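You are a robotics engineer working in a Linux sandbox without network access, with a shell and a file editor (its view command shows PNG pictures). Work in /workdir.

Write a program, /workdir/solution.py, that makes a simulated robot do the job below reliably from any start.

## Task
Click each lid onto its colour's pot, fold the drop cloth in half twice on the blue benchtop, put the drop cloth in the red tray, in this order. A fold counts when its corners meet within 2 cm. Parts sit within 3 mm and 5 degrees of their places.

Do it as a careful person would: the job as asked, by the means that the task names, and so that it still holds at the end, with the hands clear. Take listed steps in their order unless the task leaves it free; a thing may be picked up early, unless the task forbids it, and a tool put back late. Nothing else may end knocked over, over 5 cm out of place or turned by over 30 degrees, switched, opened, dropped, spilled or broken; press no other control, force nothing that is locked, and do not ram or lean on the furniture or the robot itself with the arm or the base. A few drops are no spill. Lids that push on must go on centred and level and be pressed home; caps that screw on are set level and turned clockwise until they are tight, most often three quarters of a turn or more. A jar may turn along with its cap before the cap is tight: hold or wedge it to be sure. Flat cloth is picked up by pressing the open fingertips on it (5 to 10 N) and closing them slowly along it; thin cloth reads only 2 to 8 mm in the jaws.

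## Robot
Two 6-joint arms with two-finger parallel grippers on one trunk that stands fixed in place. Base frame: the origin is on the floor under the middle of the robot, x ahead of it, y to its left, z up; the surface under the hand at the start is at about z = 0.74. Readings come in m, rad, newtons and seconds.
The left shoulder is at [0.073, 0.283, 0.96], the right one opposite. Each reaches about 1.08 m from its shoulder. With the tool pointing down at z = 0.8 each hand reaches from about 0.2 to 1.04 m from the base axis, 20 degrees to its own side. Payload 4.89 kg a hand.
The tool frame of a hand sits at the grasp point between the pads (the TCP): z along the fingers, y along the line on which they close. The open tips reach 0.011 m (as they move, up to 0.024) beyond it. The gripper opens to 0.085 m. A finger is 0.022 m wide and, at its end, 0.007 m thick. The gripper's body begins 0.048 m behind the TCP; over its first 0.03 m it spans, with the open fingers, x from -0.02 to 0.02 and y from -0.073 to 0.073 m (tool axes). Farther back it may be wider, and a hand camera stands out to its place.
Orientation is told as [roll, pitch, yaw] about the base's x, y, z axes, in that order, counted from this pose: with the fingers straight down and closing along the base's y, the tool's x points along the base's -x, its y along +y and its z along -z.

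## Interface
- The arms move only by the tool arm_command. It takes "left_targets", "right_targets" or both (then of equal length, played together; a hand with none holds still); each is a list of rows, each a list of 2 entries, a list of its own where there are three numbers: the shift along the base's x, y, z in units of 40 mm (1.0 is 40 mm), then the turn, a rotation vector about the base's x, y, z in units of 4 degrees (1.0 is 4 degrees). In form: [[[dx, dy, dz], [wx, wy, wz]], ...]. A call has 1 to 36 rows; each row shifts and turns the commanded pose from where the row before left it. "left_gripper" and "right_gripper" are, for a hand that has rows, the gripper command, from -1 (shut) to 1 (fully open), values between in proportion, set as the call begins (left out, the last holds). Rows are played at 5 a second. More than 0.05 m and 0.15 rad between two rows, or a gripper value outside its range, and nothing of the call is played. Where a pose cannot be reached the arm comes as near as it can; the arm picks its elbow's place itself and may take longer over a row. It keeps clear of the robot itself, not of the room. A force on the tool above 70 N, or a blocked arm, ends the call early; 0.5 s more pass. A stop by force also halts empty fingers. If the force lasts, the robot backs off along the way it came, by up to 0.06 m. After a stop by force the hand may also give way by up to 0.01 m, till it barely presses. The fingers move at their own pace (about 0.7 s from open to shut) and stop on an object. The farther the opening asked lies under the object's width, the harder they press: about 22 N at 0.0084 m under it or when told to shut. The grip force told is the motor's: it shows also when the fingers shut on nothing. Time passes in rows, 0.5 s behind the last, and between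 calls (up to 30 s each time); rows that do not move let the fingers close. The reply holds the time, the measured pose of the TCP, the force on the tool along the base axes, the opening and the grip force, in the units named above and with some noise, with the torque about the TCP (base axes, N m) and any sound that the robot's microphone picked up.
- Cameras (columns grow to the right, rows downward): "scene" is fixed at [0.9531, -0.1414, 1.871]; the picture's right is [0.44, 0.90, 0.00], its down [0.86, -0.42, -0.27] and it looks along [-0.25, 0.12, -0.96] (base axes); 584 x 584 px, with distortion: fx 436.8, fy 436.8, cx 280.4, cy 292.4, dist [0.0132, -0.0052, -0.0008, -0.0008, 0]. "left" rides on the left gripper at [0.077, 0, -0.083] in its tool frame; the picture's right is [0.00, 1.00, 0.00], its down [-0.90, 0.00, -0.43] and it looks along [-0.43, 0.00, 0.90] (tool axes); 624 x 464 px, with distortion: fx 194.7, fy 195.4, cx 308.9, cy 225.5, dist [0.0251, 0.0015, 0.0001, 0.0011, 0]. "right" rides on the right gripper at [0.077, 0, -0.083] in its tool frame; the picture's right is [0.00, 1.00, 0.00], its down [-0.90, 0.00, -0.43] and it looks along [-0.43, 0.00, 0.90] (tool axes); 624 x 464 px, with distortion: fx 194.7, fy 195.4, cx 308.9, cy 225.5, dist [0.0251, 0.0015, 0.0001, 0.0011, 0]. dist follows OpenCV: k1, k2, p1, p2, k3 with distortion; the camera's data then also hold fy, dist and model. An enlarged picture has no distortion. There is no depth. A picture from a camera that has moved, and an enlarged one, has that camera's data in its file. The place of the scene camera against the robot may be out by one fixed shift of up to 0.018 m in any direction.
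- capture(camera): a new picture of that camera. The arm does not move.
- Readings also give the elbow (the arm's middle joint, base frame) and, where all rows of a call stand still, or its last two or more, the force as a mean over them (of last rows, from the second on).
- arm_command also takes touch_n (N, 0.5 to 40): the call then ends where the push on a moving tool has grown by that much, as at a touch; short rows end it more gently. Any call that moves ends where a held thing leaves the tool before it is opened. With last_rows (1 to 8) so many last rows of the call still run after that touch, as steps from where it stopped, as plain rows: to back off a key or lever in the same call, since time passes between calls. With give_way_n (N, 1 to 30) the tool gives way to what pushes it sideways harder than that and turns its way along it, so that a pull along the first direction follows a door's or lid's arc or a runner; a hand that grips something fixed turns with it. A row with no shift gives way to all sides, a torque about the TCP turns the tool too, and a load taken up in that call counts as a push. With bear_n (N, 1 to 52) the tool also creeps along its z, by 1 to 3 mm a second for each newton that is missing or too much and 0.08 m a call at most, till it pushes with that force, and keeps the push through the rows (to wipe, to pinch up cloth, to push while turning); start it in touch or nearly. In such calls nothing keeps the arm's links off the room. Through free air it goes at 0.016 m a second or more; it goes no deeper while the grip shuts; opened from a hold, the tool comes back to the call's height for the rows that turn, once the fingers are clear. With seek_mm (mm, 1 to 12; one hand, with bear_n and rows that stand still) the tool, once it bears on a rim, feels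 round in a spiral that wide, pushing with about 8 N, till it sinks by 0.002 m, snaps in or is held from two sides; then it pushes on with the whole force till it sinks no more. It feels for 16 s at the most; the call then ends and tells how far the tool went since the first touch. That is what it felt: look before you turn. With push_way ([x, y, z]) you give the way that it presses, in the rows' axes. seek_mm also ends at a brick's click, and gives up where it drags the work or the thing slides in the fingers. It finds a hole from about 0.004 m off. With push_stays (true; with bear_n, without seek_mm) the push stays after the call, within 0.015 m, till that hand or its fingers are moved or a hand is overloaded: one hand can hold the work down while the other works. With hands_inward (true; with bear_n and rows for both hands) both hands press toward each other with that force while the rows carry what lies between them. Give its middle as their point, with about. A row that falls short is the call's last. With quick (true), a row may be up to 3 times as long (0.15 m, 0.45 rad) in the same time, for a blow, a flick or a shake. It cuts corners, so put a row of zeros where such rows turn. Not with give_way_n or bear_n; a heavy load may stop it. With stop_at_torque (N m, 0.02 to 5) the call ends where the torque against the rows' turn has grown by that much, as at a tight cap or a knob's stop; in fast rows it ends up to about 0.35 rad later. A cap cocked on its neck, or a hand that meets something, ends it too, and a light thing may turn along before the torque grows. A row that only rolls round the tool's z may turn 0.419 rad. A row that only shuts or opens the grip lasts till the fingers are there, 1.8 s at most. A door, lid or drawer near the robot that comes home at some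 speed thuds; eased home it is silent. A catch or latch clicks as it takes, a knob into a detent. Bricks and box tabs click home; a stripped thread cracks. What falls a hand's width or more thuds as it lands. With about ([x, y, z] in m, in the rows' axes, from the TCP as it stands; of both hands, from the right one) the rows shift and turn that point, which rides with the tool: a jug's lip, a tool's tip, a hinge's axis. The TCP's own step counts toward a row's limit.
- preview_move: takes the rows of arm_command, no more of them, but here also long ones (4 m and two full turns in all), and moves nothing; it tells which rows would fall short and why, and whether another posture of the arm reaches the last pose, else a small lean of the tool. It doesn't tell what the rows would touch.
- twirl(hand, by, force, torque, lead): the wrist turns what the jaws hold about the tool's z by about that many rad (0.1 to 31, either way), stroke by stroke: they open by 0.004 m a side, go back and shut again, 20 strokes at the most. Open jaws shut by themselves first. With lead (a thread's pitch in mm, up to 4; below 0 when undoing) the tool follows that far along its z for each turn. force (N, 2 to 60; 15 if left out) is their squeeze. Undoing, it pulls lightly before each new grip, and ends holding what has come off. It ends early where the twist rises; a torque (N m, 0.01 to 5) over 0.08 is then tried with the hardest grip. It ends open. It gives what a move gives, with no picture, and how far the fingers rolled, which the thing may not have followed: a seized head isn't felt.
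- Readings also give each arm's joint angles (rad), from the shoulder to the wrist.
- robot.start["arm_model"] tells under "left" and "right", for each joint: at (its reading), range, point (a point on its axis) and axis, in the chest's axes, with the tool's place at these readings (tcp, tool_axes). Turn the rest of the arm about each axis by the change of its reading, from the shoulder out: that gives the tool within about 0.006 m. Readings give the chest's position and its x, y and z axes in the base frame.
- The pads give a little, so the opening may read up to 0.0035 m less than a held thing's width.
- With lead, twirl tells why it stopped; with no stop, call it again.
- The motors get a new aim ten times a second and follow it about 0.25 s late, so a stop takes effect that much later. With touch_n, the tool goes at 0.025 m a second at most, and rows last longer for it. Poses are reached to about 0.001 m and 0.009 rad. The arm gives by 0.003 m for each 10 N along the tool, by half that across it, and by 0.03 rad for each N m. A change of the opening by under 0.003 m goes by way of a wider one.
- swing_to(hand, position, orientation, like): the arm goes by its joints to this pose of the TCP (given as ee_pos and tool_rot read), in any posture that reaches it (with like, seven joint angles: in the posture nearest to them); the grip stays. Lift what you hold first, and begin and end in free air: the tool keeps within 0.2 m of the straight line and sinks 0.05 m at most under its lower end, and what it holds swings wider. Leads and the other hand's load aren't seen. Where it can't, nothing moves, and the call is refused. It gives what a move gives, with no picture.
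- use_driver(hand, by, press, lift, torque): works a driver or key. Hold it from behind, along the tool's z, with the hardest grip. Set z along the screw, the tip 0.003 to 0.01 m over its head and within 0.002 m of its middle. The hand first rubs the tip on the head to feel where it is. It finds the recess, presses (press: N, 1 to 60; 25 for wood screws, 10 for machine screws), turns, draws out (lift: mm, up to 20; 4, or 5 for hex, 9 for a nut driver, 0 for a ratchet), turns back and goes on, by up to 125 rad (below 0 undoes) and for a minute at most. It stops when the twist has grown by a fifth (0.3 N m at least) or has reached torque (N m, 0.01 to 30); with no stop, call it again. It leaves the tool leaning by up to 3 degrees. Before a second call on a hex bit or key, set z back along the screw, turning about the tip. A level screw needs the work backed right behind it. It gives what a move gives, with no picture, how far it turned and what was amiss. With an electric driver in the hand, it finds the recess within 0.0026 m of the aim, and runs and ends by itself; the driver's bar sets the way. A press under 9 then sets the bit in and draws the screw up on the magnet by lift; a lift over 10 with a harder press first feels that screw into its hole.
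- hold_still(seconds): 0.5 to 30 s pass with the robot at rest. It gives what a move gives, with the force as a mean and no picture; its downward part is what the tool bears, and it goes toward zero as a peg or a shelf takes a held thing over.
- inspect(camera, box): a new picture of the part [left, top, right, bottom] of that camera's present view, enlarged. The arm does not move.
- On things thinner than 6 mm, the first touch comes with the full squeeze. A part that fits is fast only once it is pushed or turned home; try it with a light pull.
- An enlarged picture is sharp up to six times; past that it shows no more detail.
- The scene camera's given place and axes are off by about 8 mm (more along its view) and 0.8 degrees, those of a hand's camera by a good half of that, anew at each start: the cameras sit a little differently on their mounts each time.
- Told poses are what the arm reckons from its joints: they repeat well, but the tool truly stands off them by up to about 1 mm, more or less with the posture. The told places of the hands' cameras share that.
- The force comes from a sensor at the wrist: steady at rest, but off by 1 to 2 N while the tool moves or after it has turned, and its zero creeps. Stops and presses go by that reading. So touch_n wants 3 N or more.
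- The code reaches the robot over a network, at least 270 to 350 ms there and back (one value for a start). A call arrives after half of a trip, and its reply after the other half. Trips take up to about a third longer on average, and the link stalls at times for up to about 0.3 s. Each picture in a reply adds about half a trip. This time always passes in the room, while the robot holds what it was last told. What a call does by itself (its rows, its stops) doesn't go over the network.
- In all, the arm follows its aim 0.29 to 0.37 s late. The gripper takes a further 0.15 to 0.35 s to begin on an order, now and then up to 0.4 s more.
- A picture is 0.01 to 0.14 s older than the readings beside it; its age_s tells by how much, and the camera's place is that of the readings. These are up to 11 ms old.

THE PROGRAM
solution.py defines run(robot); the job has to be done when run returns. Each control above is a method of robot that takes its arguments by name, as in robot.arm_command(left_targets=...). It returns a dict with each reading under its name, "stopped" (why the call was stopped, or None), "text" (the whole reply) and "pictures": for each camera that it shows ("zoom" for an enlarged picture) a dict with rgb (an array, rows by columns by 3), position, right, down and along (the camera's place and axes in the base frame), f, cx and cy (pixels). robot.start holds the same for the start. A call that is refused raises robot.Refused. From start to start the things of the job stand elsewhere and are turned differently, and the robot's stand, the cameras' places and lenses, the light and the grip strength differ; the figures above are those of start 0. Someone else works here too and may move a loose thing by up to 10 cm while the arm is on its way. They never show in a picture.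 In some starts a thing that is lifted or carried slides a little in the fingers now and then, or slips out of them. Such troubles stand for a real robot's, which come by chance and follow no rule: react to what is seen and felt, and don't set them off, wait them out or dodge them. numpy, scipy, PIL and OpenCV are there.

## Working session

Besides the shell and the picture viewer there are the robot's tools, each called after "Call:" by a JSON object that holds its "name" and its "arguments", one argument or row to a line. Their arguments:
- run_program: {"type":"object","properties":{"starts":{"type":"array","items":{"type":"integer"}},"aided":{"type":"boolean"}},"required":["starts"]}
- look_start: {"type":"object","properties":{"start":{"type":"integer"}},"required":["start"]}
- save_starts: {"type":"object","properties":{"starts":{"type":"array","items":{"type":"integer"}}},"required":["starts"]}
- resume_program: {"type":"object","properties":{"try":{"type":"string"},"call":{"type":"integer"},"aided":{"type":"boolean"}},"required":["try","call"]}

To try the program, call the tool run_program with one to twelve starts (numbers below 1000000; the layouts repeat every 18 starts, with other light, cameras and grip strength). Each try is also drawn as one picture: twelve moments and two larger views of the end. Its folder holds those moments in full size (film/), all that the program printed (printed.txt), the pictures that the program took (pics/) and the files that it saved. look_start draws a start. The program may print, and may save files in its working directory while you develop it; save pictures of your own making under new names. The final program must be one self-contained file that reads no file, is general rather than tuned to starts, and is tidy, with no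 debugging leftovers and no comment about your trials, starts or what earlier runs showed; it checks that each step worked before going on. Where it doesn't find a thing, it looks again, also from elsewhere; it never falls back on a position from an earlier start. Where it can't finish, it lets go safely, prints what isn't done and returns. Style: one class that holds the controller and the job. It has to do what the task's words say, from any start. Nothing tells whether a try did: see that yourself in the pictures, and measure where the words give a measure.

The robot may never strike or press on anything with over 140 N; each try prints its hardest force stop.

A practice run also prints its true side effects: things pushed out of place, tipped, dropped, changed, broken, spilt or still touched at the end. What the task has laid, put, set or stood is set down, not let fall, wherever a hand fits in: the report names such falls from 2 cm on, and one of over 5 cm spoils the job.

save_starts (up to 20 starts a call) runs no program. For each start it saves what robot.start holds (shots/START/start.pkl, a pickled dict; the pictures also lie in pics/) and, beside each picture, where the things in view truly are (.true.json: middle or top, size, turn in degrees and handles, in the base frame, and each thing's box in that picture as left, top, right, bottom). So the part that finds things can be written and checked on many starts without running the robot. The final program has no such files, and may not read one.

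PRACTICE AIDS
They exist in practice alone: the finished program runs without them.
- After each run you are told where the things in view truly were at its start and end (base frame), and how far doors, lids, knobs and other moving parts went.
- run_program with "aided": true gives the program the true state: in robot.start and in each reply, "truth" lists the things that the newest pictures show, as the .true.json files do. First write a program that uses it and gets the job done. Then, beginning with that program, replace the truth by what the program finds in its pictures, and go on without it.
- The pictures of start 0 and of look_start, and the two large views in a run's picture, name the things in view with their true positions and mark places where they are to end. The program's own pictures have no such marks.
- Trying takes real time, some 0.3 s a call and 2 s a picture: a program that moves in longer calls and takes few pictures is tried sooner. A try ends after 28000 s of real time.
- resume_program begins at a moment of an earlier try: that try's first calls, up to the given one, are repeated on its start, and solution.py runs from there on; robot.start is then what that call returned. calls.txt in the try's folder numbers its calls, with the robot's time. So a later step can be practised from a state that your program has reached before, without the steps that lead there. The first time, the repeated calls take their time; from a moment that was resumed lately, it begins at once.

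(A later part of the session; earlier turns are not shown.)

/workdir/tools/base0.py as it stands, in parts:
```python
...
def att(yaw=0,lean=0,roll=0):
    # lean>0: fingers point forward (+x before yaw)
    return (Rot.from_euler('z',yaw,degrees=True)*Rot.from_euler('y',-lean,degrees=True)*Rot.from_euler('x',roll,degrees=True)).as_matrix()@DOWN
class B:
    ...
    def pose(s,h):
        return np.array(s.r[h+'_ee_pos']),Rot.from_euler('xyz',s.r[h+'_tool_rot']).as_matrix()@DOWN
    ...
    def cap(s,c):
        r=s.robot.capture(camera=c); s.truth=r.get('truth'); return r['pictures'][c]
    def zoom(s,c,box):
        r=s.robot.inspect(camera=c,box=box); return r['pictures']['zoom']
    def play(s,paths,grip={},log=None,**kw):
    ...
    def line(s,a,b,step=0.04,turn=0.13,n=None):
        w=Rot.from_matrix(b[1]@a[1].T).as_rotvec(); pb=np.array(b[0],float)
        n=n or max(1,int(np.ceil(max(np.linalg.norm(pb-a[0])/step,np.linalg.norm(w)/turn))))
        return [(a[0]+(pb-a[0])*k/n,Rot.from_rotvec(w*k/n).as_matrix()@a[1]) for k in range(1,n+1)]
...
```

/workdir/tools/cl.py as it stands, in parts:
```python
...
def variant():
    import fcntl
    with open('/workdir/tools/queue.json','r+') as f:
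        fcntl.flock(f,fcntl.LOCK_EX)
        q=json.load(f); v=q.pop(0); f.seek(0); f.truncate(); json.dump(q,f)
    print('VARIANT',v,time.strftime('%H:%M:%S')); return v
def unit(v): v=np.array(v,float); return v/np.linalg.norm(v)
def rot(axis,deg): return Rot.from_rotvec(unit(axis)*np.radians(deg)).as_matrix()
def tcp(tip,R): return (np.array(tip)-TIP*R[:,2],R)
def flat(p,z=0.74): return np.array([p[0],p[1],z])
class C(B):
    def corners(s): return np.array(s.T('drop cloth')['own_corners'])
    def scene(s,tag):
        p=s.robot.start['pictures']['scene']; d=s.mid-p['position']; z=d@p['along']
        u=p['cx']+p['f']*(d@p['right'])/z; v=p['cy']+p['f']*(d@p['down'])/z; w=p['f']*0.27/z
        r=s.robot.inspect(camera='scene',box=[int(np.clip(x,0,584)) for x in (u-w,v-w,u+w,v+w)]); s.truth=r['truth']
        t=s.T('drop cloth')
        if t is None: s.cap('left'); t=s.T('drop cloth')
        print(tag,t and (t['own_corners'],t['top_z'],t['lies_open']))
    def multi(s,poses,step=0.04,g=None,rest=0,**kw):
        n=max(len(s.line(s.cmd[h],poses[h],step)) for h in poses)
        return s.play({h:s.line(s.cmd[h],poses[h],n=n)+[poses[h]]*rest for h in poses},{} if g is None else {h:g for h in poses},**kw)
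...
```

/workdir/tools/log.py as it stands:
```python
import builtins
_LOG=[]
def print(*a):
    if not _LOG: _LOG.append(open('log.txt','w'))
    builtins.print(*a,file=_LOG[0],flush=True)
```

```bash
cd /workdir && cat tools/e6.py; cat tools/sum.sh tools/mont.py tools/reach.py; cat shots/1/pics/000_scene.true.json | head -80
```

```text
PT=np.array([0.008,0,0.0243])
def tcp(tip,R): return (np.array(tip)-R@PT,R)
def run(robot):
    V=variant(); b=C(robot); H=('left','right'); G=V.get
    def look():
        for cam in ('right','left','scene'):
            b.cap(cam)
            if b.T('drop cloth'): return b.corners()
    tray=b.T('cloth tray')
    c=b.corners(); b.mid=mid=c.mean(0)
    iFL,iFR,iNL,iNR=[int(np.argmax((c[:,:2]-mid[:2])@s)) for s in ([1,1],[1,-1],[-1,1],[-1,-1])]
    FL,FR,NL,NR=[flat(c[i]) for i in (iFL,iFR,iNL,iNR)]
    u=unit(FL+FR-NL-NR); v=np.cross(Z,u); yaw=np.degrees(np.arctan2(u[1],u[0]))
    tip=lambda h: b.pose(h)[0]+b.pose(h)[1]@PT
    def hold(H,n,g,**kw): b.play({h:[b.cmd[h]]*n for h in H},{} if g is None else {h:g for h in H},**kw)
    def pinch(P,R0,op,f,z=0.004):
        H=list(P)
        b.multi({h:tcp(P[h]+0.07*Z,R0[h]) for h in H},g=op)
        b.multi({h:tcp(P[h]+z*Z,R0[h]) for h in H},step=0.02,rest=1,log='above')
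        hold(H,4,None,bear_n=f,push_way=[0,0,-1],log='bear')
        hold(H,2,0.0005,bear_n=f,push_way=[0,0,-1],log='close')
        for h in H: b.cmd[h]=b.pose(h)
        b.multi({h:(b.cmd[h][0]+0.012*Z,R0[h]) for h in H},g=0,step=0.005,rest=1,log='lift')
        for h in H: b.cmd[h]=b.pose(h)
        print('GRIP',[(b.r[h+'_opening'],b.r[h+'_finger_force']) for h in H])
        for h in H: b.zoom(h,[215,165,405,335])
        return all(b.r[h+'_opening']>0.0005 for h in H)
    def arc(P,Q,R0,R1,t0,t1,n,zend,hgt=0.42):
        paths={}
        for h in P:
            L=np.linalg.norm(Q[h]-P[h]); w=Rot.from_matrix(R1[h]@R0[h].T).as_rotvec()
            paths[h]=[tcp(P[h]+(Q[h]-P[h])*(0.5*(1-np.cos(t))/2+0.5*t/np.pi)+Z*(0.01+(zend-0.01)*t/np.pi+hgt*L*np.sin(t)),Rot.from_rotvec(w*min(1,1.6*t/np.pi)).as_matrix()@R0[h]) for t in np.linspace(t0,t1,n+1)[1:]]
        b.play(paths,log='arc')
    def gaps(tag,c,pairs): print('GAP',tag,[np.round(1000*np.array([u,v,Z])@(c[i]-c[j])).astype(int).tolist() for i,j in pairs],b.T('drop cloth')['top_z'],b.T('drop cloth')['lies_open'],time.strftime('%H:%M:%S'))
    sg={'left':1,'right':-1}; F={'left':FL,'right':FR}; iF={'left':iFL,'right':iFR}; iN={'left':iNL,'right':iNR}
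    op=G('op',0.05); a=(G('in',0.04)-op/2)/2**0.5
    R0={h:att(yaw-sg[h]*45,G('lean',25)) for h in H}
    R1={h:rot(v,-G('end',45))@att(yaw-sg[h]*G('phi1',45)) for h in H}
    if not pinch({h:F[h]-a*u-sg[h]*a*v for h in H},R0,op,G('f',7)): return
    c=look(); P={h:flat(tip(h)) for h in H}
    Q={h:flat(c[iN[h]])+G('e',0.028)*u-sg[h]*G('es',0.018)*v for h in H}
    arc(P,Q,R0,R1,0,np.pi,24,0.018)
    if b.r['stopped']: return
    for h in H: b.zoom(h,[215,165,405,335])
    hold(H,1,0.025,log='open')
    b.multi({h:(b.cmd[h][0]-0.06*R1[h][:,2]+0.02*Z,R1[h]) for h in H},step=0.012)
    b.multi({'left':(np.array([0.55,0.5,0.98]),att()),'right':(np.array([0.58,-0.3,0.95]),att())})
    b.scene('end'); c0=c; c=look(); gaps('1',c,[(iFL,iNL),(iFR,iNR)]); print('slid',np.round(1000*(c-c0))[[iNL,iNR],:2].tolist())
    # second fold
    NL,NR=flat(c[iNL]),flat(c[iNR]); v=unit(NL-NR); u=np.cross(v,Z); yaw=np.degrees(np.arctan2(u[1],u[0]))
    h='right'; ins=G('in2',0.04); op=ins+G('out2',0.01); al=G('al',0.06)
    R0={h:att(yaw,G('lean2',20))}; R1={h:rot(u,G('roll2',35))@R0[h]}
    if not pinch({h:NL+al*u-(ins-op/2)*v},R0,op,G('f2',8),0.006): return
    c=look(); P={h:flat(tip(h))}; print('REL2',[np.round(1000*np.array([u,v,Z])@(c[i]-tip(h))).tolist() for i in (iNL,iFL)])
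    Q={h:flat(c[iNR])+al*u+(ins-0.01)*v}
    arc(P,Q,R0,R1,0,np.pi/2,14,0.024); b.scene('top')
    arc(P,Q,R0,R1,np.pi/2,np.pi,16,0.024)
    if b.r['stopped']: return
    b.zoom(h,[165,115,455,345])
    hold([h],1,0.025,log='open')
    b.multi({h:(b.cmd[h][0]-0.06*R1[h][:,2]+0.02*Z,R1[h])},step=0.012)
    b.multi({'right':(np.array([0.58,-0.5,0.95]),att())})
    b.scene('end'); c=look(); gaps('2',c,[(iNL,iNR),(iFL,iNR),(iFR,iNR)])
    # to the tray
    NR=flat(c[iNR]); ins=G('in3',0.05); op=G('op3',0.04); al=G('al3',0.07)
    R0={h:att(yaw,G('lean3',10))}
    if not pinch({h:NR+al*u+(ins-op/2)*v},R0,op,G('f3',10),0.012): return
    P=flat(tip(h))
    ty=(tray['yaw']+180)%180-90; tu=np.array([np.cos(np.radians(ty)),np.sin(np.radians(ty)),0]); tv=np.cross(Z,tu); T=flat(tray['top'])
    b.multi({h:tcp(P+0.11*v+0.15*Z,R0[h])},step=0.015); b.multi({h:tcp(P+0.11*v+0.23*Z,R0[h])},step=0.015,log='up'); b.scene('hang')
    R2=rot(tv,-20)@att(ty-90); T=T+(al-0.075)*-tv
    b.multi({h:tcp(T+0.07*tu+0.23*Z,R2)},step=0.015,rest=3,log='over'); b.mid=T
    b.multi({h:tcp(T+0.07*tu+0.17*Z,R2)},step=0.012); b.cap(h)
    R3=att(ty-90)
    b.multi({h:tcp(T+0.01*tu+0.12*Z,R2)},step=0.012)
    b.multi({h:tcp(T-0.06*tu+0.022*Z,R3)},step=0.012,log='down')
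    hold([h],1,0.045,log='open')
    b.multi({h:(b.cmd[h][0]+0.1*Z,R3)},step=0.015)
    b.multi({'right':(np.array([0.58,-0.5,0.95]),att())})
    b.scene('end'); c=look(); gaps('3',c,[(iNL,iNR),(iFL,iNR),(iFR,iNR)]); print('MID',np.round(1000*np.array([tu,tv])@(b.T('drop cloth')['centre']-T)))
#!/bin/bash
for d in runs/$1_*; do echo $d; grep -E "${2:-VARIANT|GRIP|REL|GAP|stopped|MID|slid}" $d/log.txt | sed -E 's/stopped in row[^"]*\): /STOP /; s/; the commanded.*//' | cut -c1-220; done
import sys
from PIL import Image, ImageDraw
out=sys.argv[1]; cols=int(sys.argv[2]); scale=float(sys.argv[3]); fs=sys.argv[4:]
ims=[Image.open(f).convert('RGB') for f in fs]
ims=[i.resize((int(i.width*scale),int(i.height*scale)),Image.LANCZOS) for i in ims]
w=max(i.width for i in ims); h=max(i.height for i in ims)
W=Image.new('RGB',(w*cols,h*((len(ims)+cols-1)//cols)))
for k,i in enumerate(ims):
    ImageDraw.Draw(i).text((3,3),fs[k].split('/')[-1],fill=(255,255,0))
    W.paste(i,(w*(k%cols),h*(k//cols)))
W.save(out)
def slack(hand,p,R):
    sg=1 if hand=='left' else -1
    w=p-0.242*R[:,2]-np.array([0.06,0.42*sg,0.96])
    a=np.arctan2(w[1],w[0])+sg*np.arcsin(0.134/np.hypot(w[0],w[1]))
    out=np.array([np.cos(a),np.sin(a),0]); ax=np.array([-out[1],out[0],0])
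    l=np.cross(R[:,2],ax); l/=np.linalg.norm(l)
    e=w-0.1*l
    return 0.817-np.hypot(e@out,e[2])
{"time_s": 0.0, "things": [{"name": "red pot lid", "centre": [0.741, 0.264, 0.746], "size": [0.04, 0.04, 0.012], "yaw": 4.0, "tilt": 0, "foot_top_z": [0.74, 0.752], "box": [372, 233, 391, 251]}, {"name": "orange pot lid", "centre": [0.611, 0.209, 0.746], "size": [0.04, 0.04, 0.012], "yaw": -29.0, "tilt": 0, "foot_top_z": [0.74, 0.752], "box": [314, 216, 331, 234]}, {"name": "yellow pot lid", "centre": [0.692, 0.331, 0.746], "size": [0.04, 0.04, 0.012], "yaw": -31.0, "tilt": 0, "foot_top_z": [0.74, 0.752], "box": [373, 202, 391, 219]}, {"name": "green pot lid", "centre": [0.667, 0.42, 0.746], "size": [0.04, 0.04, 0.012], "yaw": -95.0, "tilt": 0, "foot_top_z": [0.74, 0.752], "box": [387, 172, 405, 189]}, {"name": "blue pot lid", "centre": [0.74, 0.511, 0.746], "size": [0.04, 0.04, 0.012], "yaw": -67.0, "tilt": 0, "foot_top_z": [0.74, 0.752], "box": [434, 164, 452, 180]}, {"name": "purple pot lid", "centre": [0.765, 0.349, 0.746], "size": [0.04, 0.04, 0.012], "yaw": -170.0, "tilt": 0, "foot_top_z": [0.74, 0.752], "box": [402, 215, 421, 231]}, {"name": "pink pot lid", "centre": [0.822, 0.455, 0.746], "size": [0.04, 0.04, 0.012], "yaw": 171.0, "tilt": 0, "foot_top_z": [0.74, 0.752], "box": [449, 199, 467, 215]}, {"name": "black pot lid", "centre": [0.596, 0.325, 0.746], "size": [0.04, 0.04, 0.012], "yaw": -121.0, "tilt": 0, "foot_top_z": [0.74, 0.752], "box": [340, 181, 357, 198]}, {"name": "drop cloth", "centre": [0.79, -0.09, 0.741], "corners": [[0.935, 0.105, 0.741], [0.638, 0.107, 0.741], [0.643, -0.29, 0.741], [0.94, -0.283, 0.741]], "top_z": 0.75, "own_corners": [[0.638, 0.107, 0.741], [0.643, -0.29, 0.741], [0.94, -0.283, 0.741], [0.935, 0.105, 0.741]], "lies_open": 1.0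, "box": [183, 263, 407, 486]}, {"name": "blue benchtop", "top": [0.935, -0.05, 0.74], "size": [0.7, 1.38], "yaw": 0.0}, {"name": "cloth tray", "top": [0.901, -0.447, 0.744], "size": [0.204, 0.274], "yaw": -88.0}, {"name": "paint pot set", "centre": [0.865, 0.285, 0.758], "size": [0.236, 0.116, 0.036], "yaw": -90.0, "tilt": 0, "foot_top_z": [0.74, 0.776], "box": [378, 219, 480, 320]}, {"name": "red tray", "centre": [0.901, -0.447, 0.755], "size": [0.21, 0.28, 0.03], "yaw": -88.0, "tilt": 0, "foot_top_z": [0.74, 0.77], "box": [133, 450, 311, 597]}]}
```

```bash
cd /workdir && bash tools/sum.sh 011; ls runs/011_start1 runs/011_start1/pics runs/011_start1/film
```

```text
runs/011_start1
VARIANT {} 22:31:50
GRIP [('left', 0.0021, 22.1), ('right', 0.0013, 21.8)]
REL pinch [[-1, 3, -1], [-2, 3, 0]] D 371 T 1.3
REL up [[0, 4, -1], [-1, 3, 0]] D 364 T 1.6
None 26.3 ('left', [0.8683, 0.1013, 0.8572], [3.1, 1.2, -1.9], 0.0021, 22.2) ('right', [0.8725, -0.2801, 0.8567], [0.7, 6.0, -1.5], 0.0, 17.5) ['STOP the held thing left the tool
REL tension [np.float64(-0.1), np.float64(-0.1), np.float64(0.6), np.float64(0.8), np.float64(0.8), np.float64(-0.0), np.float64(0.2), np.float64(0.6)]
REL down [[1, 4, 0], [222, -87, -15]] D 394 T 1.7
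GAP 1 [[78, -3, 8], [180, 71, 2]] 0.76 0.65 22:34:30
runs/011_start13
VARIANT {'lean': 5, 'lean1': 35, 'in': 0.028} 22:32:31
GRIP [('left', 0.0016, 37.9), ('right', 0.0, 30.1)]
lift 20.8 ('right', [0.9584, -0.2086, 0.7696], [1.8, -0.5, 0.5], 0.0, 29.3) ['STOP the held thing left the tool
GRIP [('right', 0.0, 29.3)]
GRIP [('right', 0.0016, 37.6)]
REL pinch [[-2, 3, -1], [-2, 2, 0]] D 365 T 3.9
REL up [[0, 4, -1], [0, 3, -1]] D 359 T 1.7
REL tension [np.float64(1.2), np.float64(2.7)]
REL down [[2, 3, -1], [0, 2, 0]] D 365 T 3.5
GAP 1 [[-13, -14, 9], [-8, 6, 14]] 0.773 0.52 22:35:34
runs/011_start16
VARIANT {'phi1': 45, 'lean1': 0} 22:31:50
GRIP [('left', 0.0017, 24.4), ('right', 0.0, 20.2)]
GRIP [('right', 0.0017, 24.6)]
REL pinch [[-3, 2, 0], [-3, 2, 1]] D 371 T -1.4
REL up [[-2, 2, 0], [-3, 2, 0]] D 363 T -1.4
REL tension [np.float64(0.0), np.float64(0.4), np.float64(0.3), np.float64(0.6), np.float64(1.0), np.float64(1.9)]
None 39.5 ('left', [0.7708, -0.0212, 0.8903], [-0.1, 2.9, 2.2], 0.0017, 24.4) ('right', [0.8134, -0.3947, 0.8904], [-0.9, -0.7, -1.2], 0.0, 20.5) ['STOP the held thing left the tool
runs/011_start19
VARIANT {'in': 0.032} 22:31:50
GRIP [('left', 0.0019, 30.4), ('right', 0.0019, 30.5)]
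REL pinch [[-4, 5, 0], [-3, 3, -1]] D 361 T 4.8
REL up [[-2, 5, 0], [0, 3, -2]] D 356 T 3.4
REL tension [np.float64(1.5)]
REL down [[0, 5, 0], [0, 3, 0]] D 355 T 6.7
GAP 1 [[11, -13, 4], [26, 18, 15]] 0.764 0.45 22:33:41
runs/011_start31
VARIANT {'in': 0.032, 'lat': 0.01, 'slack': 0.012} 22:32:27
GRIP [('left', 0.002, 24.7), ('right', 0.002, 24.6)]
REL pinch [[-8, 8, -1], [-6, 11, -1]] D 352 T 4.9
REL up [[-4, 11, -2], [-2, 11, -3]] D 348 T 2.7
REL tension [np.float64(1.8)]
REL down [[1, 11, 0], [1, 11, -1]] D 330 T -0.5
GAP 1 [[9, -19, 23], [28, 13, 15]] 0.764 0.47 22:34:19
runs/011_start34
VARIANT {'in': 0.032, 'lat': 0.01} 22:31:50
lift 10.7 ('left', [0.9149, -0.0133, 0.7753], [-0.6, -1.7, 0.0], 0.0019, 41.4) ('right', [0.9414, -0.3689, 0.7725], [2.8, 1.9, -3.2], 0.0, 33.1) ['STOP the held thing left the tool
GRIP [('left', 0.0019, 41.4), ('right', 0.0, 33.1)]
GRIP [('right', 0.0019, 40.3)]
REL pinch [[-8, 8, -3], [6, -4, -1]] D 350 T 4.4
REL up [[-4, 10, -4], [4, -7, 0]] D 343 T 4.4
REL tension [np.float64(0.8), np.float64(1.3), np.float64(2.5)]
REL down [[2, 11, -2], [1, -8, 0]] D 352 T 4.9
GAP 1 [[40, -11, 3], [24, 22, 21]] 0.766 0.45 22:34:31
runs/011_start37
VARIANT {'slack': 0.012} 22:31:50
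GRIP [('left', 0.002, 32.0), ('right', 0.0, 31.8)]
lift 19.9 ('right', [0.9305, -0.2707, 0.7723], [-0.9, -1.1, 0.7], 0.0, 24.5) ['STOP the held thing left the tool
GRIP [('right', 0.0, 24.5)]
GRIP [('right', 0.0017, 33.3)]
REL pinch [[-2, 3, -1], [1, -1, 8]] D 369 T 2.8
REL up [[0, 2, -1], [-3, -2, 8]] D 362 T 2.4
REL tension [np.float64(1.3), np.float64(2.3)]
REL down [[0, 2, 0], [-6, -2, 5]] D 346 T 2.0
GAP 1 [[18, -17, 16], [31, 11, 24]] 0.765 0.47 22:34:54
runs/011_start49
VARIANT {'in': 0.018, 'lat': 0.008, 'end': 30} 22:31:51
GRIP [('left', 0.0012, 29.8), ('right', 0.0, 23.8)]
GRIP [('right', 0.0, 23.9)]
GRIP [('right', 0.0, 24.3)]
GRIP [('right', 0.0, 23.5)]
GRIP [('right', 0.0, 23.6)]
runs/011_start1:
calls.txt
film
film.png
log.txt
pics
printed.txt
solution.py

runs/011_start1/film:
00_0s.png
01_6s.png
02_6s.png
03_13s.png
04_18s.png
05_25s.png
06_25s.png
07_31s.png
08_37s.png
09_43s.png
10_43s.png
11_44s.png

runs/011_start1/pics:
000_left.json
000_left.png
000_right.json
000_right.png
000_scene.json
000_scene.png
008_right.json
008_right.png
011_right.json
011_right.png
023_zoom.json
023_zoom.png
024_zoom.json
024_zoom.png
027_right.json
027_right.png
028_zoom.json
028_zoom.png
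029_zoom.json
029_zoom.png
033_zoom.json
033_zoom.png
034_right.json
034_right.png
```

```bash
cd /workdir && for s in 13 19 31 37; do ls runs/011_start$s/pics/*zoom.png; done | tr '\n' ' ' > /tmp/l; python3 tools/mont.py /tmp/m.png 5 0.62 $(cat /tmp/l)
```

```text
(no output)
```

View /tmp/m.png

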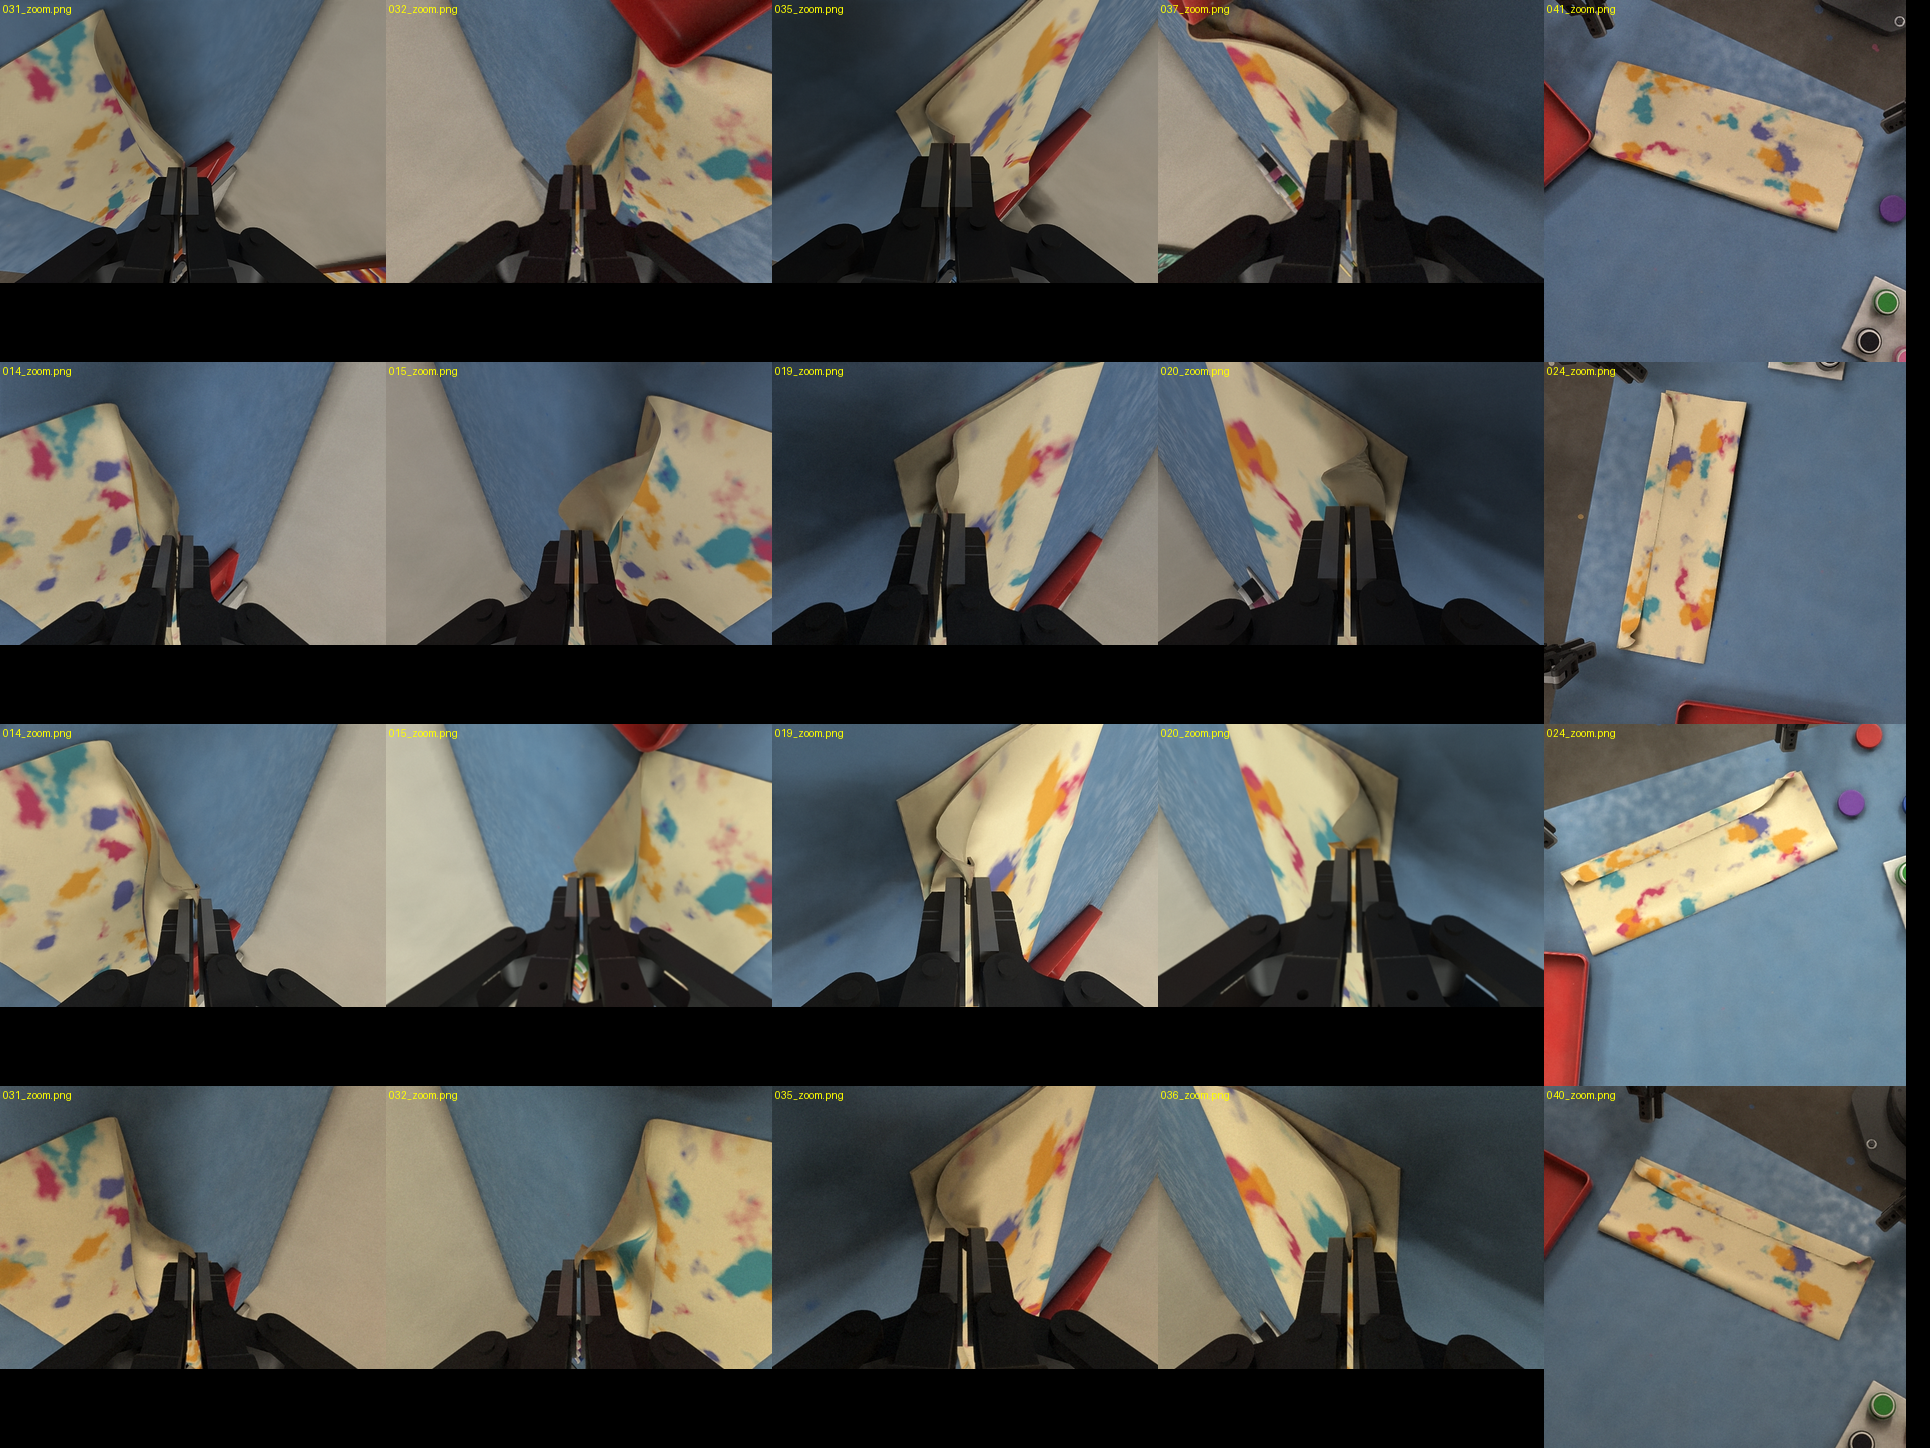

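```bash
cd /workdir && cat > tools/e9.py <<'EOF'
def run(robot):
    V=variant(); b=C(robot); H=('left','right'); G=V.get
    def look():
        for cam in ('right','scene','left'):
            b.cap(cam)
            if b.T('drop cloth'): return b.corners()
    c=b.corners(); b.mid=mid=c.mean(0); xb=b.T('blue benchtop')['top'][0]-0.35
    iFL,iFR,iNL,iNR=[int(np.argmax((c[:,:2]-mid[:2])@s)) for s in ([1,1],[1,-1],[-1,1],[-1,-1])]
    FL,FR,NL,NR=[flat(c[i]) for i in (iFL,iFR,iNL,iNR)]
    u=unit(FL+FR-NL-NR); v=np.cross(Z,u); yaw=np.degrees(np.arctan2(u[1],u[0]))
    tip=lambda h: b.pose(h)[0]+b.pose(h)[1][:,2]*TIP
    def hold(H,n,g,**kw): b.play({h:[b.cmd[h]]*n for h in H},{} if g is None else {h:g for h in H},**kw)
    def mm(d): return np.round(1000*np.array([u,v,Z])@d).astype(int).tolist()
    def gaps(tag,c,pairs): print('GAP',tag,[mm(c[i]-c[j]) for i,j in pairs],b.T('drop cloth')['top_z'],b.T('drop cloth')['lies_open'],time.strftime('%H:%M:%S'))
    sg={'left':1,'right':-1}; iF={'left':iFL,'right':iFR}; iN={'left':iNL,'right':iNR}
    def rel(tag): print('REL',tag,[mm(c[iN[h]]-tip(h)) for h in H],'D %.0f'%(1000*np.linalg.norm(tip('left')-tip('right'))),'T %.1f'%((np.array(b.r['right_force'])-b.r['left_force'])@v/2),'far',[c[iF[h]].tolist() for h in H])
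    op=G('op',0.04); d=G('dir',0); a=G('a',0.013); s=G('s',0.028); f=G('f',7)
    R0={h:att(yaw+sg[h]*d) for h in H}
    inw={h:unit(abs(np.sin(np.radians(d)))*u-sg[h]*abs(np.cos(np.radians(d)))*v) for h in H}
    P={h:flat(c[iN[h]])+a*u-sg[h]*s*v for h in H}
    b.multi({h:tcp(P[h]+0.04*Z,R0[h]) for h in H},g=op)
    b.multi({h:tcp(P[h]+0.003*Z,R0[h]) for h in H},step=0.015,rest=1,log='above')
    hold(H,3,None,bear_n=f,push_way=[0,0,-1],log='bear')
    fol=G('follow',1)
    if fol:
        for g in np.linspace(op,0.0005,4)[1:]:
            for h in H: b.cmd[h]=b.pose(h)
            b.play({h:b.line(b.cmd[h],(b.cmd[h][0]+inw[h]*op/6,R0[h]),n=3) for h in H},{h:g for h in H},bear_n=f,push_way=[0,0,-1],log='close')
    else: hold(H,2,0.0005,bear_n=f,push_way=[0,0,-1],log='close')
    for h in H: b.cmd[h]=b.pose(h)
    b.multi({h:(b.cmd[h][0]+0.012*Z,R0[h]) for h in H},g=0,step=0.005,rest=1,log='lift')
    for h in H: b.cmd[h]=b.pose(h)
    print('GRIP',[(h,b.r[h+'_opening'],b.r[h+'_finger_force']) for h in H])
    if any(b.r[h+'_opening']<0.0005 for h in H): return
    c=look(); rel('pinch')
    # where the tips stand when the cloth behind them lies flat
    off={h:a*u-sg[h]*s*v+inw[h]*op/2 for h in H}
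    M=flat((tip('left')+tip('right'))/2); D=0.397+(off['left']-off['right'])@v-G('slack',0.004)
    x0=max(xb+0.06-M[0],0)
    def path(pts,step=0.015,rest=0,log=None):
        paths={h:[] for h in H}
        for x,z,l in pts:
            T={h:tcp(M+x*u+sg[h]*D/2*v+z*Z,rot(v,-l)@R0[h]) for h in H}
            A={h:paths[h][-1] if paths[h] else b.cmd[h] for h in H}
            n=max(len(b.line(A[h],T[h],step)) for h in H)
            for h in H: paths[h]+=b.line(A[h],T[h],n=n)
        b.play({h:paths[h]+[paths[h][-1]]*rest for h in H},log=log)
    Lh=0.297-off['left']@u
    path([(0.04,0.1,0),(x0+0.0,Lh+0.03,0)],0.025,rest=2,log='hang'); c=look(); rel('hang')
    zt=Lh+0.03-(min(c[iFL][2],c[iFR][2])-0.74)
    path([(x0+0.02,zt-0.005,0),(x0+0.06,zt-0.025,0),(x0+0.18,zt-0.135,10)],0.012,log='half')
    path([(x0+0.14,0.11,10)],0.012); c=look(); rel('half'); b.scene('half')
    Q={h:flat(c[iF[h]])+off[h] for h in H}; M=(Q['left']+Q['right'])/2
    l=G('end',0)
    path([(0.05,0.075,l),(0.01,0.04,l),(0,0.025,l),(0,G('zend',0.008),l)],0.012,rest=1,log='down'); c=look(); rel('down')
    for h in H: b.zoom(h,[165,115,455,345])
    b.play({h:b.line(b.cmd[h],(b.cmd[h][0]-inw[h]*op/2,b.cmd[h][1]),n=3) for h in H},{h:op+0.01 for h in H},log='open')
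    b.multi({h:(b.cmd[h][0]+0.06*Z,b.cmd[h][1]) for h in H},step=0.012)
    b.multi({h:(b.cmd[h][0]+0.04*Z-0.08*u+sg[h]*0.05*v,b.cmd[h][1]) for h in H})
    b.mid=M+0.05*u; b.scene('end'); c=look(); gaps('1',c,[(iNL,iFL),(iNR,iFR)])
EOF
cat tools/log.py tools/base0.py tools/cl.py tools/e9.py > solution.py
cat > tools/queue.json <<'EOF'
[{"dir":0,"a":0.013,"s":0.028,"op":0.04},
{"dir":45,"a":0.022,"s":0.022,"op":0.04},
{"dir":-90,"a":0.028,"s":0.013,"op":0.04},
{"dir":45,"a":0.011,"s":0.011,"op":0.05,"follow":0},
{"dir":-90,"a":0.012,"s":0.013,"op":0.04,"follow":0},
{"dir":-90,"a":0.028,"s":0.03,"op":0.04,"follow":0}]
EOF
python3 - <<'EOF'
import json
for s in range(18):
    T={}
    for c in ('scene','left','right'):
        for t in json.load(open(f'/workdir/shots/{s}/pics/000_{c}.true.json'))['things']: T[t['name']]=t
    c=T['drop cloth']; xb=T['blue benchtop']['top'][0]-.35
    print(s,'xb %.3f'%xb,'by',T['blue benchtop']['top'][1],'cloth',c['centre'][:2],'room %.3f'%(min(p[0] for p in c['corners'])-xb),'tray',T['red tray']['centre'][:2],T['red tray']['yaw'])
EOF
```

```text
0 xb 0.585 by -0.05 cloth [0.773, -0.071] room 0.029 tray [0.765, -0.428] -79.0
1 xb 0.585 by -0.05 cloth [0.79, -0.09] room 0.053 tray [0.901, -0.447] -88.0Traceback (most recent call last):
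  File "<stdin>", line 7, in <module>
KeyError: 'red tray'
```

```bash
cd /workdir && python3 - <<'EOF'
import json
for s in range(18):
    T={}
    for c in ('scene','left','right'):
        for t in json.load(open(f'/workdir/shots/{s}/pics/000_{c}.true.json'))['things']: T[t['name']]=t
    c=T['drop cloth']; xb=T['blue benchtop']['top'][0]-.35; t=T.get('red tray')
    print(s,'xb %.3f'%xb,'by',T['blue benchtop']['top'][1],'cloth',c['centre'][:2],'room %.3f'%(min(p[0] for p in c['corners'])-xb),'tray',t and (t['centre'][:2],t['yaw']))
EOF
```

```text
0 xb 0.585 by -0.05 cloth [0.773, -0.071] room 0.029 tray ([0.765, -0.428], -79.0)
1 xb 0.585 by -0.05 cloth [0.79, -0.09] room 0.053 tray ([0.901, -0.447], -88.0)
2 xb 0.585 by -0.15 cloth [0.8, -0.178] room 0.052 tray None
3 xb 0.635 by 0.05 cloth [0.863, 0.008] room 0.071 tray None
4 xb 0.635 by -0.15 cloth [0.864, -0.172] room 0.066 tray None
5 xb 0.585 by -0.05 cloth [0.819, -0.074] room 0.082 tray None
6 xb 0.635 by -0.05 cloth [0.903, -0.096] room 0.100 tray None
7 xb 0.685 by 0.05 cloth [0.882, 0.008] room 0.032 tray None
8 xb 0.585 by 0.05 cloth [0.764, 0.006] room 0.017 tray ([0.785, -0.374], -104.0)
9 xb 0.585 by -0.15 cloth [0.82, -0.191] room 0.066 tray None
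10 xb 0.685 by 0.0 cloth [0.917, -0.023] room 0.070 tray None
11 xb 0.635 by 0.0 cloth [0.85, -0.028] room 0.052 tray None
12 xb 0.585 by -0.1 cloth [0.764, -0.133] room 0.007 tray None
13 xb 0.585 by 0.0 cloth [0.786, -0.043] room 0.037 tray None
14 xb 0.585 by -0.1 cloth [0.826, -0.143] room 0.079 tray None
15 xb 0.585 by -0.15 cloth [0.809, -0.193] room 0.057 tray None
16 xb 0.585 by -0.15 cloth [0.784, -0.201] room 0.035 tray ([0.762, -0.546], -91.0)
17 xb 0.585 by -0.05 cloth [0.86, -0.08] room 0.118 tray None
```

Call:
{"name": "run_program", "arguments": {
  "starts": [1,19,37,55,73,91],
  "aided": true
}}

```text
start 1: the program ran to its end; ended at 38 s after 23 calls; force stops 0; side effects: none; picture: runs/012_start1/film.png
truly, at the start (base frame, m): red pot lid middle [0.741, 0.264, 0.746], turned 4.0 degrees; orange pot lid middle [0.611, 0.209, 0.746], turned -29.0 degrees; yellow pot lid middle [0.692, 0.331, 0.746], turned -31.0 degrees; green pot lid middle [0.667, 0.42, 0.746], turned -95.0 degrees; blue pot lid middle [0.74, 0.511, 0.746], turned -67.0 degrees; purple pot lid middle [0.765, 0.349, 0.746], turned -170.0 degrees; pink pot lid middle [0.822, 0.455, 0.746], turned 171.0 degrees; black pot lid middle [0.596, 0.325, 0.746], turned -121.0 degrees; drop cloth middle [0.79, -0.09, 0.741], its own corners [[0.638, 0.107, 0.741], [0.643, -0.29, 0.741], [0.94, -0.283, 0.741], [0.935, 0.105, 0.741]], 100% lying open; blue benchtop top [0.935, -0.05, 0.74], turned 0.0 degrees; cloth tray top [0.901, -0.447, 0.744], turned -88.0 degrees; paint pot set middle [0.865, 0.285, 0.758], turned -90.0 degrees; red tray middle [0.901, -0.447, 0.755], turned -88.0 degrees
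truly, at the end (base frame, m): red pot lid middle [0.741, 0.264, 0.746], turned 4.0 degrees; orange pot lid middle [0.611, 0.209, 0.746], turned -29.0 degrees; yellow pot lid middle [0.692, 0.331, 0.746], turned -31.0 degrees; green pot lid middle [0.667, 0.42, 0.746], turned -95.0 degrees; blue pot lid middle [0.74, 0.511, 0.746], turned -67.0 degrees; purple pot lid middle [0.765, 0.349, 0.746], turned -170.0 degrees; pink pot lid middle [0.822, 0.455, 0.746], turned 171.0 degrees; black pot lid middle [0.596, 0.325, 0.746], turned -121.0 degrees; drop cloth middle [0.792, -0.089, 0.743], its own corners [[0.766, 0.078, 0.742], [0.759, -0.261, 0.742], [0.745, -0.285, 0.741], [0.718, 0.107, 0.741]], 49% lying open; blue benchtop top [0.935, -0.05, 0.74], turned 0.0 degrees; cloth tray top [0.901, -0.447, 0.744], turned -88.0 degrees; paint pot set middle [0.865, 0.285, 0.758], turned -90.0 degrees; red tray middle [0.901, -0.447, 0.755], turned -88.0 degrees

start 19: the program ran to its end; ended at 40 s after 23 calls; force stops 0; side effects: none; picture: runs/012_start19/film.png
truly, at the start (base frame, m): red pot lid middle [0.741, 0.264, 0.746], turned 4.0 degrees; orange pot lid middle [0.611, 0.209, 0.746], turned -29.0 degrees; yellow pot lid middle [0.692, 0.331, 0.746], turned -31.0 degrees; green pot lid middle [0.667, 0.42, 0.746], turned -95.0 degrees; blue pot lid middle [0.74, 0.511, 0.746], turned -67.0 degrees; purple pot lid middle [0.765, 0.349, 0.746], turned -170.0 degrees; pink pot lid middle [0.822, 0.455, 0.746], turned 171.0 degrees; black pot lid middle [0.596, 0.325, 0.746], turned -121.0 degrees; drop cloth middle [0.79, -0.09, 0.741], its own corners [[0.638, 0.107, 0.741], [0.643, -0.29, 0.741], [0.94, -0.283, 0.741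], [0.935, 0.105, 0.741]], 100% lying open; blue benchtop top [0.935, -0.05, 0.74], turned 0.0 degrees; cloth tray top [0.901, -0.447, 0.744], turned -88.0 degrees; paint pot set middle [0.865, 0.285, 0.758], turned -90.0 degrees
truly, at the end (base frame, m): red pot lid middle [0.741, 0.264, 0.746], turned 4.0 degrees; orange pot lid middle [0.611, 0.209, 0.746], turned -29.0 degrees; yellow pot lid middle [0.692, 0.331, 0.746], turned -31.0 degrees; green pot lid middle [0.667, 0.42, 0.746], turned -95.0 degrees; blue pot lid middle [0.74, 0.511, 0.746], turned -67.0 degrees; purple pot lid middle [0.765, 0.349, 0.746], turned -170.0 degrees; pink pot lid middle [0.822, 0.455, 0.746], turned 171.0 degrees; black pot lid middle [0.596, 0.325, 0.746], turned -121.0 degrees; drop cloth middle [0.784, -0.09, 0.743], its own corners [[0.732, 0.104, 0.743], [0.74, -0.283, 0.743], [0.711, -0.288, 0.741], [0.705, 0.106, 0.741]], 52% lying open; blue benchtop top [0.935, -0.05, 0.74], turned 0.0 degrees; cloth tray top [0.901, -0.447, 0.744], turned -88.0 degrees; paint pot set middle [0.865, 0.285, 0.758], turned -90.0 degrees; red tray middle [0.901, -0.447, 0.755], turned -88.0 degrees

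start 37: the program ran to its end; ended at 39 s after 21 calls; force stops 0; side effects: none; picture: runs/012_start37/film.png
truly, at the start (base frame, m): red pot lid middle [0.741, 0.264, 0.746], turned 4.0 degrees; orange pot lid middle [0.611, 0.209, 0.746], turned -29.0 degrees; yellow pot lid middle [0.692, 0.331, 0.746], turned -31.0 degrees; green pot lid middle [0.667, 0.42, 0.746], turned -95.0 degrees; blue pot lid middle [0.74, 0.511, 0.746], turned -67.0 degrees; purple pot lid middle [0.765, 0.349, 0.746], turned -170.0 degrees; pink pot lid middle [0.822, 0.455, 0.746], turned 171.0 degrees; black pot lid middle [0.596, 0.325, 0.746], turned -121.0 degrees; drop cloth middle [0.79, -0.09, 0.741], its own corners [[0.638, 0.107, 0.741], [0.643, -0.29, 0.741], [0.94, -0.283, 0.741], [0.935, 0.105, 0.741]], 100% lying open; blue benchtop top [0.935, -0.05, 0.74], turned 0.0 degrees; cloth tray top [0.901, -0.447, 0.744], turned -88.0 degrees; paint pot set middle [0.865, 0.285, 0.758], turned -90.0 degrees
truly, at the end (base frame, m): red pot lid middle [0.741, 0.264, 0.746], turned 4.0 degrees; orange pot lid middle [0.611, 0.209, 0.746], turned -29.0 degrees; yellow pot lid middle [0.692, 0.331, 0.746], turned -31.0 degrees; green pot lid middle [0.667, 0.42, 0.746], turned -95.0 degrees; blue pot lid middle [0.74, 0.511, 0.746], turned -67.0 degrees; purple pot lid middle [0.765, 0.349, 0.746], turned -170.0 degrees; pink pot lid middle [0.822, 0.455, 0.746], turned 171.0 degrees; black pot lid middle [0.596, 0.325, 0.746], turned -121.0 degrees; drop cloth middle [0.753, -0.079, 0.743], its own corners [[0.688, 0.106, 0.743], [0.69, -0.253, 0.744], [0.673, -0.276, 0.741], [0.686, 0.121, 0.741]], 52% lying open; blue benchtop top [0.935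, -0.05, 0.74], turned 0.0 degrees; cloth tray top [0.901, -0.447, 0.744], turned -88.0 degrees; paint pot set middle [0.865, 0.285, 0.758], turned -90.0 degrees; red tray middle [0.901, -0.447, 0.755], turned -88.0 degrees

start 55: the program ran to its end; ended at 44 s after 23 calls; force stops 0; side effects: none; picture: runs/012_start55/film.png
truly, at the start (base frame, m): red pot lid middle [0.741, 0.264, 0.746], turned 4.0 degrees; orange pot lid middle [0.611, 0.209, 0.746], turned -29.0 degrees; yellow pot lid middle [0.692, 0.331, 0.746], turned -31.0 degrees; green pot lid middle [0.667, 0.42, 0.746], turned -95.0 degrees; blue pot lid middle [0.74, 0.511, 0.746], turned -67.0 degrees; purple pot lid middle [0.765, 0.349, 0.746], turned -170.0 degrees; pink pot lid middle [0.822, 0.455, 0.746], turned 171.0 degrees; black pot lid middle [0.596, 0.325, 0.746], turned -121.0 degrees; drop cloth middle [0.79, -0.09, 0.741], its own corners [[0.638, 0.107, 0.741], [0.643, -0.29, 0.741], [0.94, -0.283, 0.741], [0.935, 0.105, 0.741]], 100% lying open; blue benchtop top [0.935, -0.05, 0.74], turned 0.0 degrees; cloth tray top [0.901, -0.447, 0.744], turned -88.0 degrees; paint pot set middle [0.865, 0.285, 0.758], turned -90.0 degrees; red tray middle [0.901, -0.447, 0.755], turned -88.0 degrees
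truly, at the end (base frame, m): red pot lid middle [0.741, 0.264, 0.746], turned 4.0 degrees; orange pot lid middle [0.611, 0.209, 0.746], turned -29.0 degrees; yellow pot lid middle [0.692, 0.331, 0.746], turned -31.0 degrees; green pot lid middle [0.667, 0.42, 0.746], turned -95.0 degrees; blue pot lid middle [0.74, 0.511, 0.746], turned -67.0 degrees; purple pot lid middle [0.765, 0.349, 0.746], turned -170.0 degrees; pink pot lid middle [0.822, 0.455, 0.746], turned 171.0 degrees; black pot lid middle [0.596, 0.325, 0.746], turned -121.0 degrees; drop cloth middle [0.763, -0.091, 0.742], its own corners [[0.691, 0.09, 0.743], [0.694, -0.277, 0.743], [0.694, -0.291, 0.741], [0.689, 0.107, 0.741]], 51% lying open; blue benchtop top [0.935, -0.05, 0.74], turned 0.0 degrees; cloth tray top [0.901, -0.447, 0.744], turned -88.0 degrees; paint pot set middle [0.865, 0.285, 0.758], turned -90.0 degrees; red tray middle [0.901, -0.447, 0.755], turned -88.0 degrees

start 73: the program ran to its end; ended at 37 s after 21 calls; force stops 0; side effects: none; picture: runs/012_start73/film.png
truly, at the start (base frame, m): red pot lid middle [0.741, 0.264, 0.746], turned 4.0 degrees; orange pot lid middle [0.611, 0.209, 0.746], turned -29.0 degrees; yellow pot lid middle [0.692, 0.331, 0.746], turned -31.0 degrees; green pot lid middle [0.667, 0.42, 0.746], turned -95.0 degrees; blue pot lid middle [0.74, 0.511, 0.746], turned -67.0 degrees; purple pot lid middle [0.765, 0.349, 0.746], turned -170.0 degrees; pink pot lid middle [0.822, 0.455, 0.746], turned 171.0 degrees; black pot lid middle [0.596, 0.325, 0.746], turned -121.0 degrees; drop cloth middle [0.79, -0.09, 0.741], its own corners [[0.638, 0.107, 0.741], [0.643, -0.29, 0.741], [0.94, -0.283, 0.741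], [0.935, 0.105, 0.741]], 100% lying open; blue benchtop top [0.935, -0.05, 0.74], turned 0.0 degrees; cloth tray top [0.901, -0.447, 0.744], turned -88.0 degrees
truly, at the end (base frame, m): red pot lid middle [0.741, 0.264, 0.746], turned 4.0 degrees; orange pot lid middle [0.611, 0.209, 0.746], turned -29.0 degrees; yellow pot lid middle [0.692, 0.331, 0.746], turned -31.0 degrees; green pot lid middle [0.667, 0.42, 0.746], turned -95.0 degrees; blue pot lid middle [0.74, 0.511, 0.746], turned -67.0 degrees; purple pot lid middle [0.765, 0.349, 0.746], turned -170.0 degrees; pink pot lid middle [0.822, 0.455, 0.746], turned 171.0 degrees; black pot lid middle [0.596, 0.325, 0.746], turned -121.0 degrees; drop cloth middle [0.742, -0.091, 0.742], its own corners [[0.683, 0.105, 0.745], [0.683, -0.288, 0.743], [0.674, -0.29, 0.741], [0.67, 0.107, 0.741]], 52% lying open; blue benchtop top [0.935, -0.05, 0.74], turned 0.0 degrees; cloth tray top [0.901, -0.447, 0.744], turned -88.0 degrees; paint pot set middle [0.865, 0.285, 0.758], turned -90.0 degrees; red tray middle [0.901, -0.447, 0.755], turned -88.0 degrees

start 91: the program ran to its end; ended at 16 s after 5 calls; force stops 0; side effects: drop cloth is still touched; picture: runs/012_start91/film.png
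truly, at the start (base frame, m): red pot lid middle [0.741, 0.264, 0.746], turned 4.0 degrees; orange pot lid middle [0.611, 0.209, 0.746], turned -29.0 degrees; yellow pot lid middle [0.692, 0.331, 0.746], turned -31.0 degrees; green pot lid middle [0.667, 0.42, 0.746], turned -95.0 degrees; blue pot lid middle [0.74, 0.511, 0.746], turned -67.0 degrees; purple pot lid middle [0.765, 0.349, 0.746], turned -170.0 degrees; pink pot lid middle [0.822, 0.455, 0.746], turned 171.0 degrees; black pot lid middle [0.596, 0.325, 0.746], turned -121.0 degrees; drop cloth middle [0.79, -0.09, 0.741], its own corners [[0.638, 0.107, 0.741], [0.643, -0.29, 0.741], [0.94, -0.283, 0.741], [0.935, 0.105, 0.741]], 100% lying open; blue benchtop top [0.935, -0.05, 0.74], turned 0.0 degrees; cloth tray top [0.901, -0.447, 0.744], turned -88.0 degrees; paint pot set middle [0.865, 0.285, 0.758], turned -90.0 degrees
truly, at the end (base frame, m): red pot lid middle [0.741, 0.264, 0.746], turned 4.0 degrees; orange pot lid middle [0.611, 0.209, 0.746], turned -29.0 degrees; yellow pot lid middle [0.692, 0.331, 0.746], turned -31.0 degrees; green pot lid middle [0.667, 0.42, 0.746], turned -95.0 degrees; blue pot lid middle [0.74, 0.511, 0.746], turned -67.0 degrees; purple pot lid middle [0.765, 0.349, 0.746], turned -170.0 degrees; pink pot lid middle [0.822, 0.455, 0.746], turned 171.0 degrees; black pot lid middle [0.596, 0.325, 0.746], turned -121.0 degrees; drop cloth middle [0.782, -0.083, 0.742], its own corners [[0.653, 0.099, 0.749], [0.64, -0.286, 0.741], [0.938, -0.273, 0.741], [0.916, 0.123, 0.741]], 97% lying open; blue benchtop top [0.935, -0.05, 0.74], turned 0.0 degrees; cloth tray top [0.901, -0.447, 0.744], turned -88.0 degrees; paint pot set middle [0.865, 0.285,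 0.758], turned -90.0 degrees; red tray middle [0.901, -0.447, 0.755], turned -88.0 degrees
```

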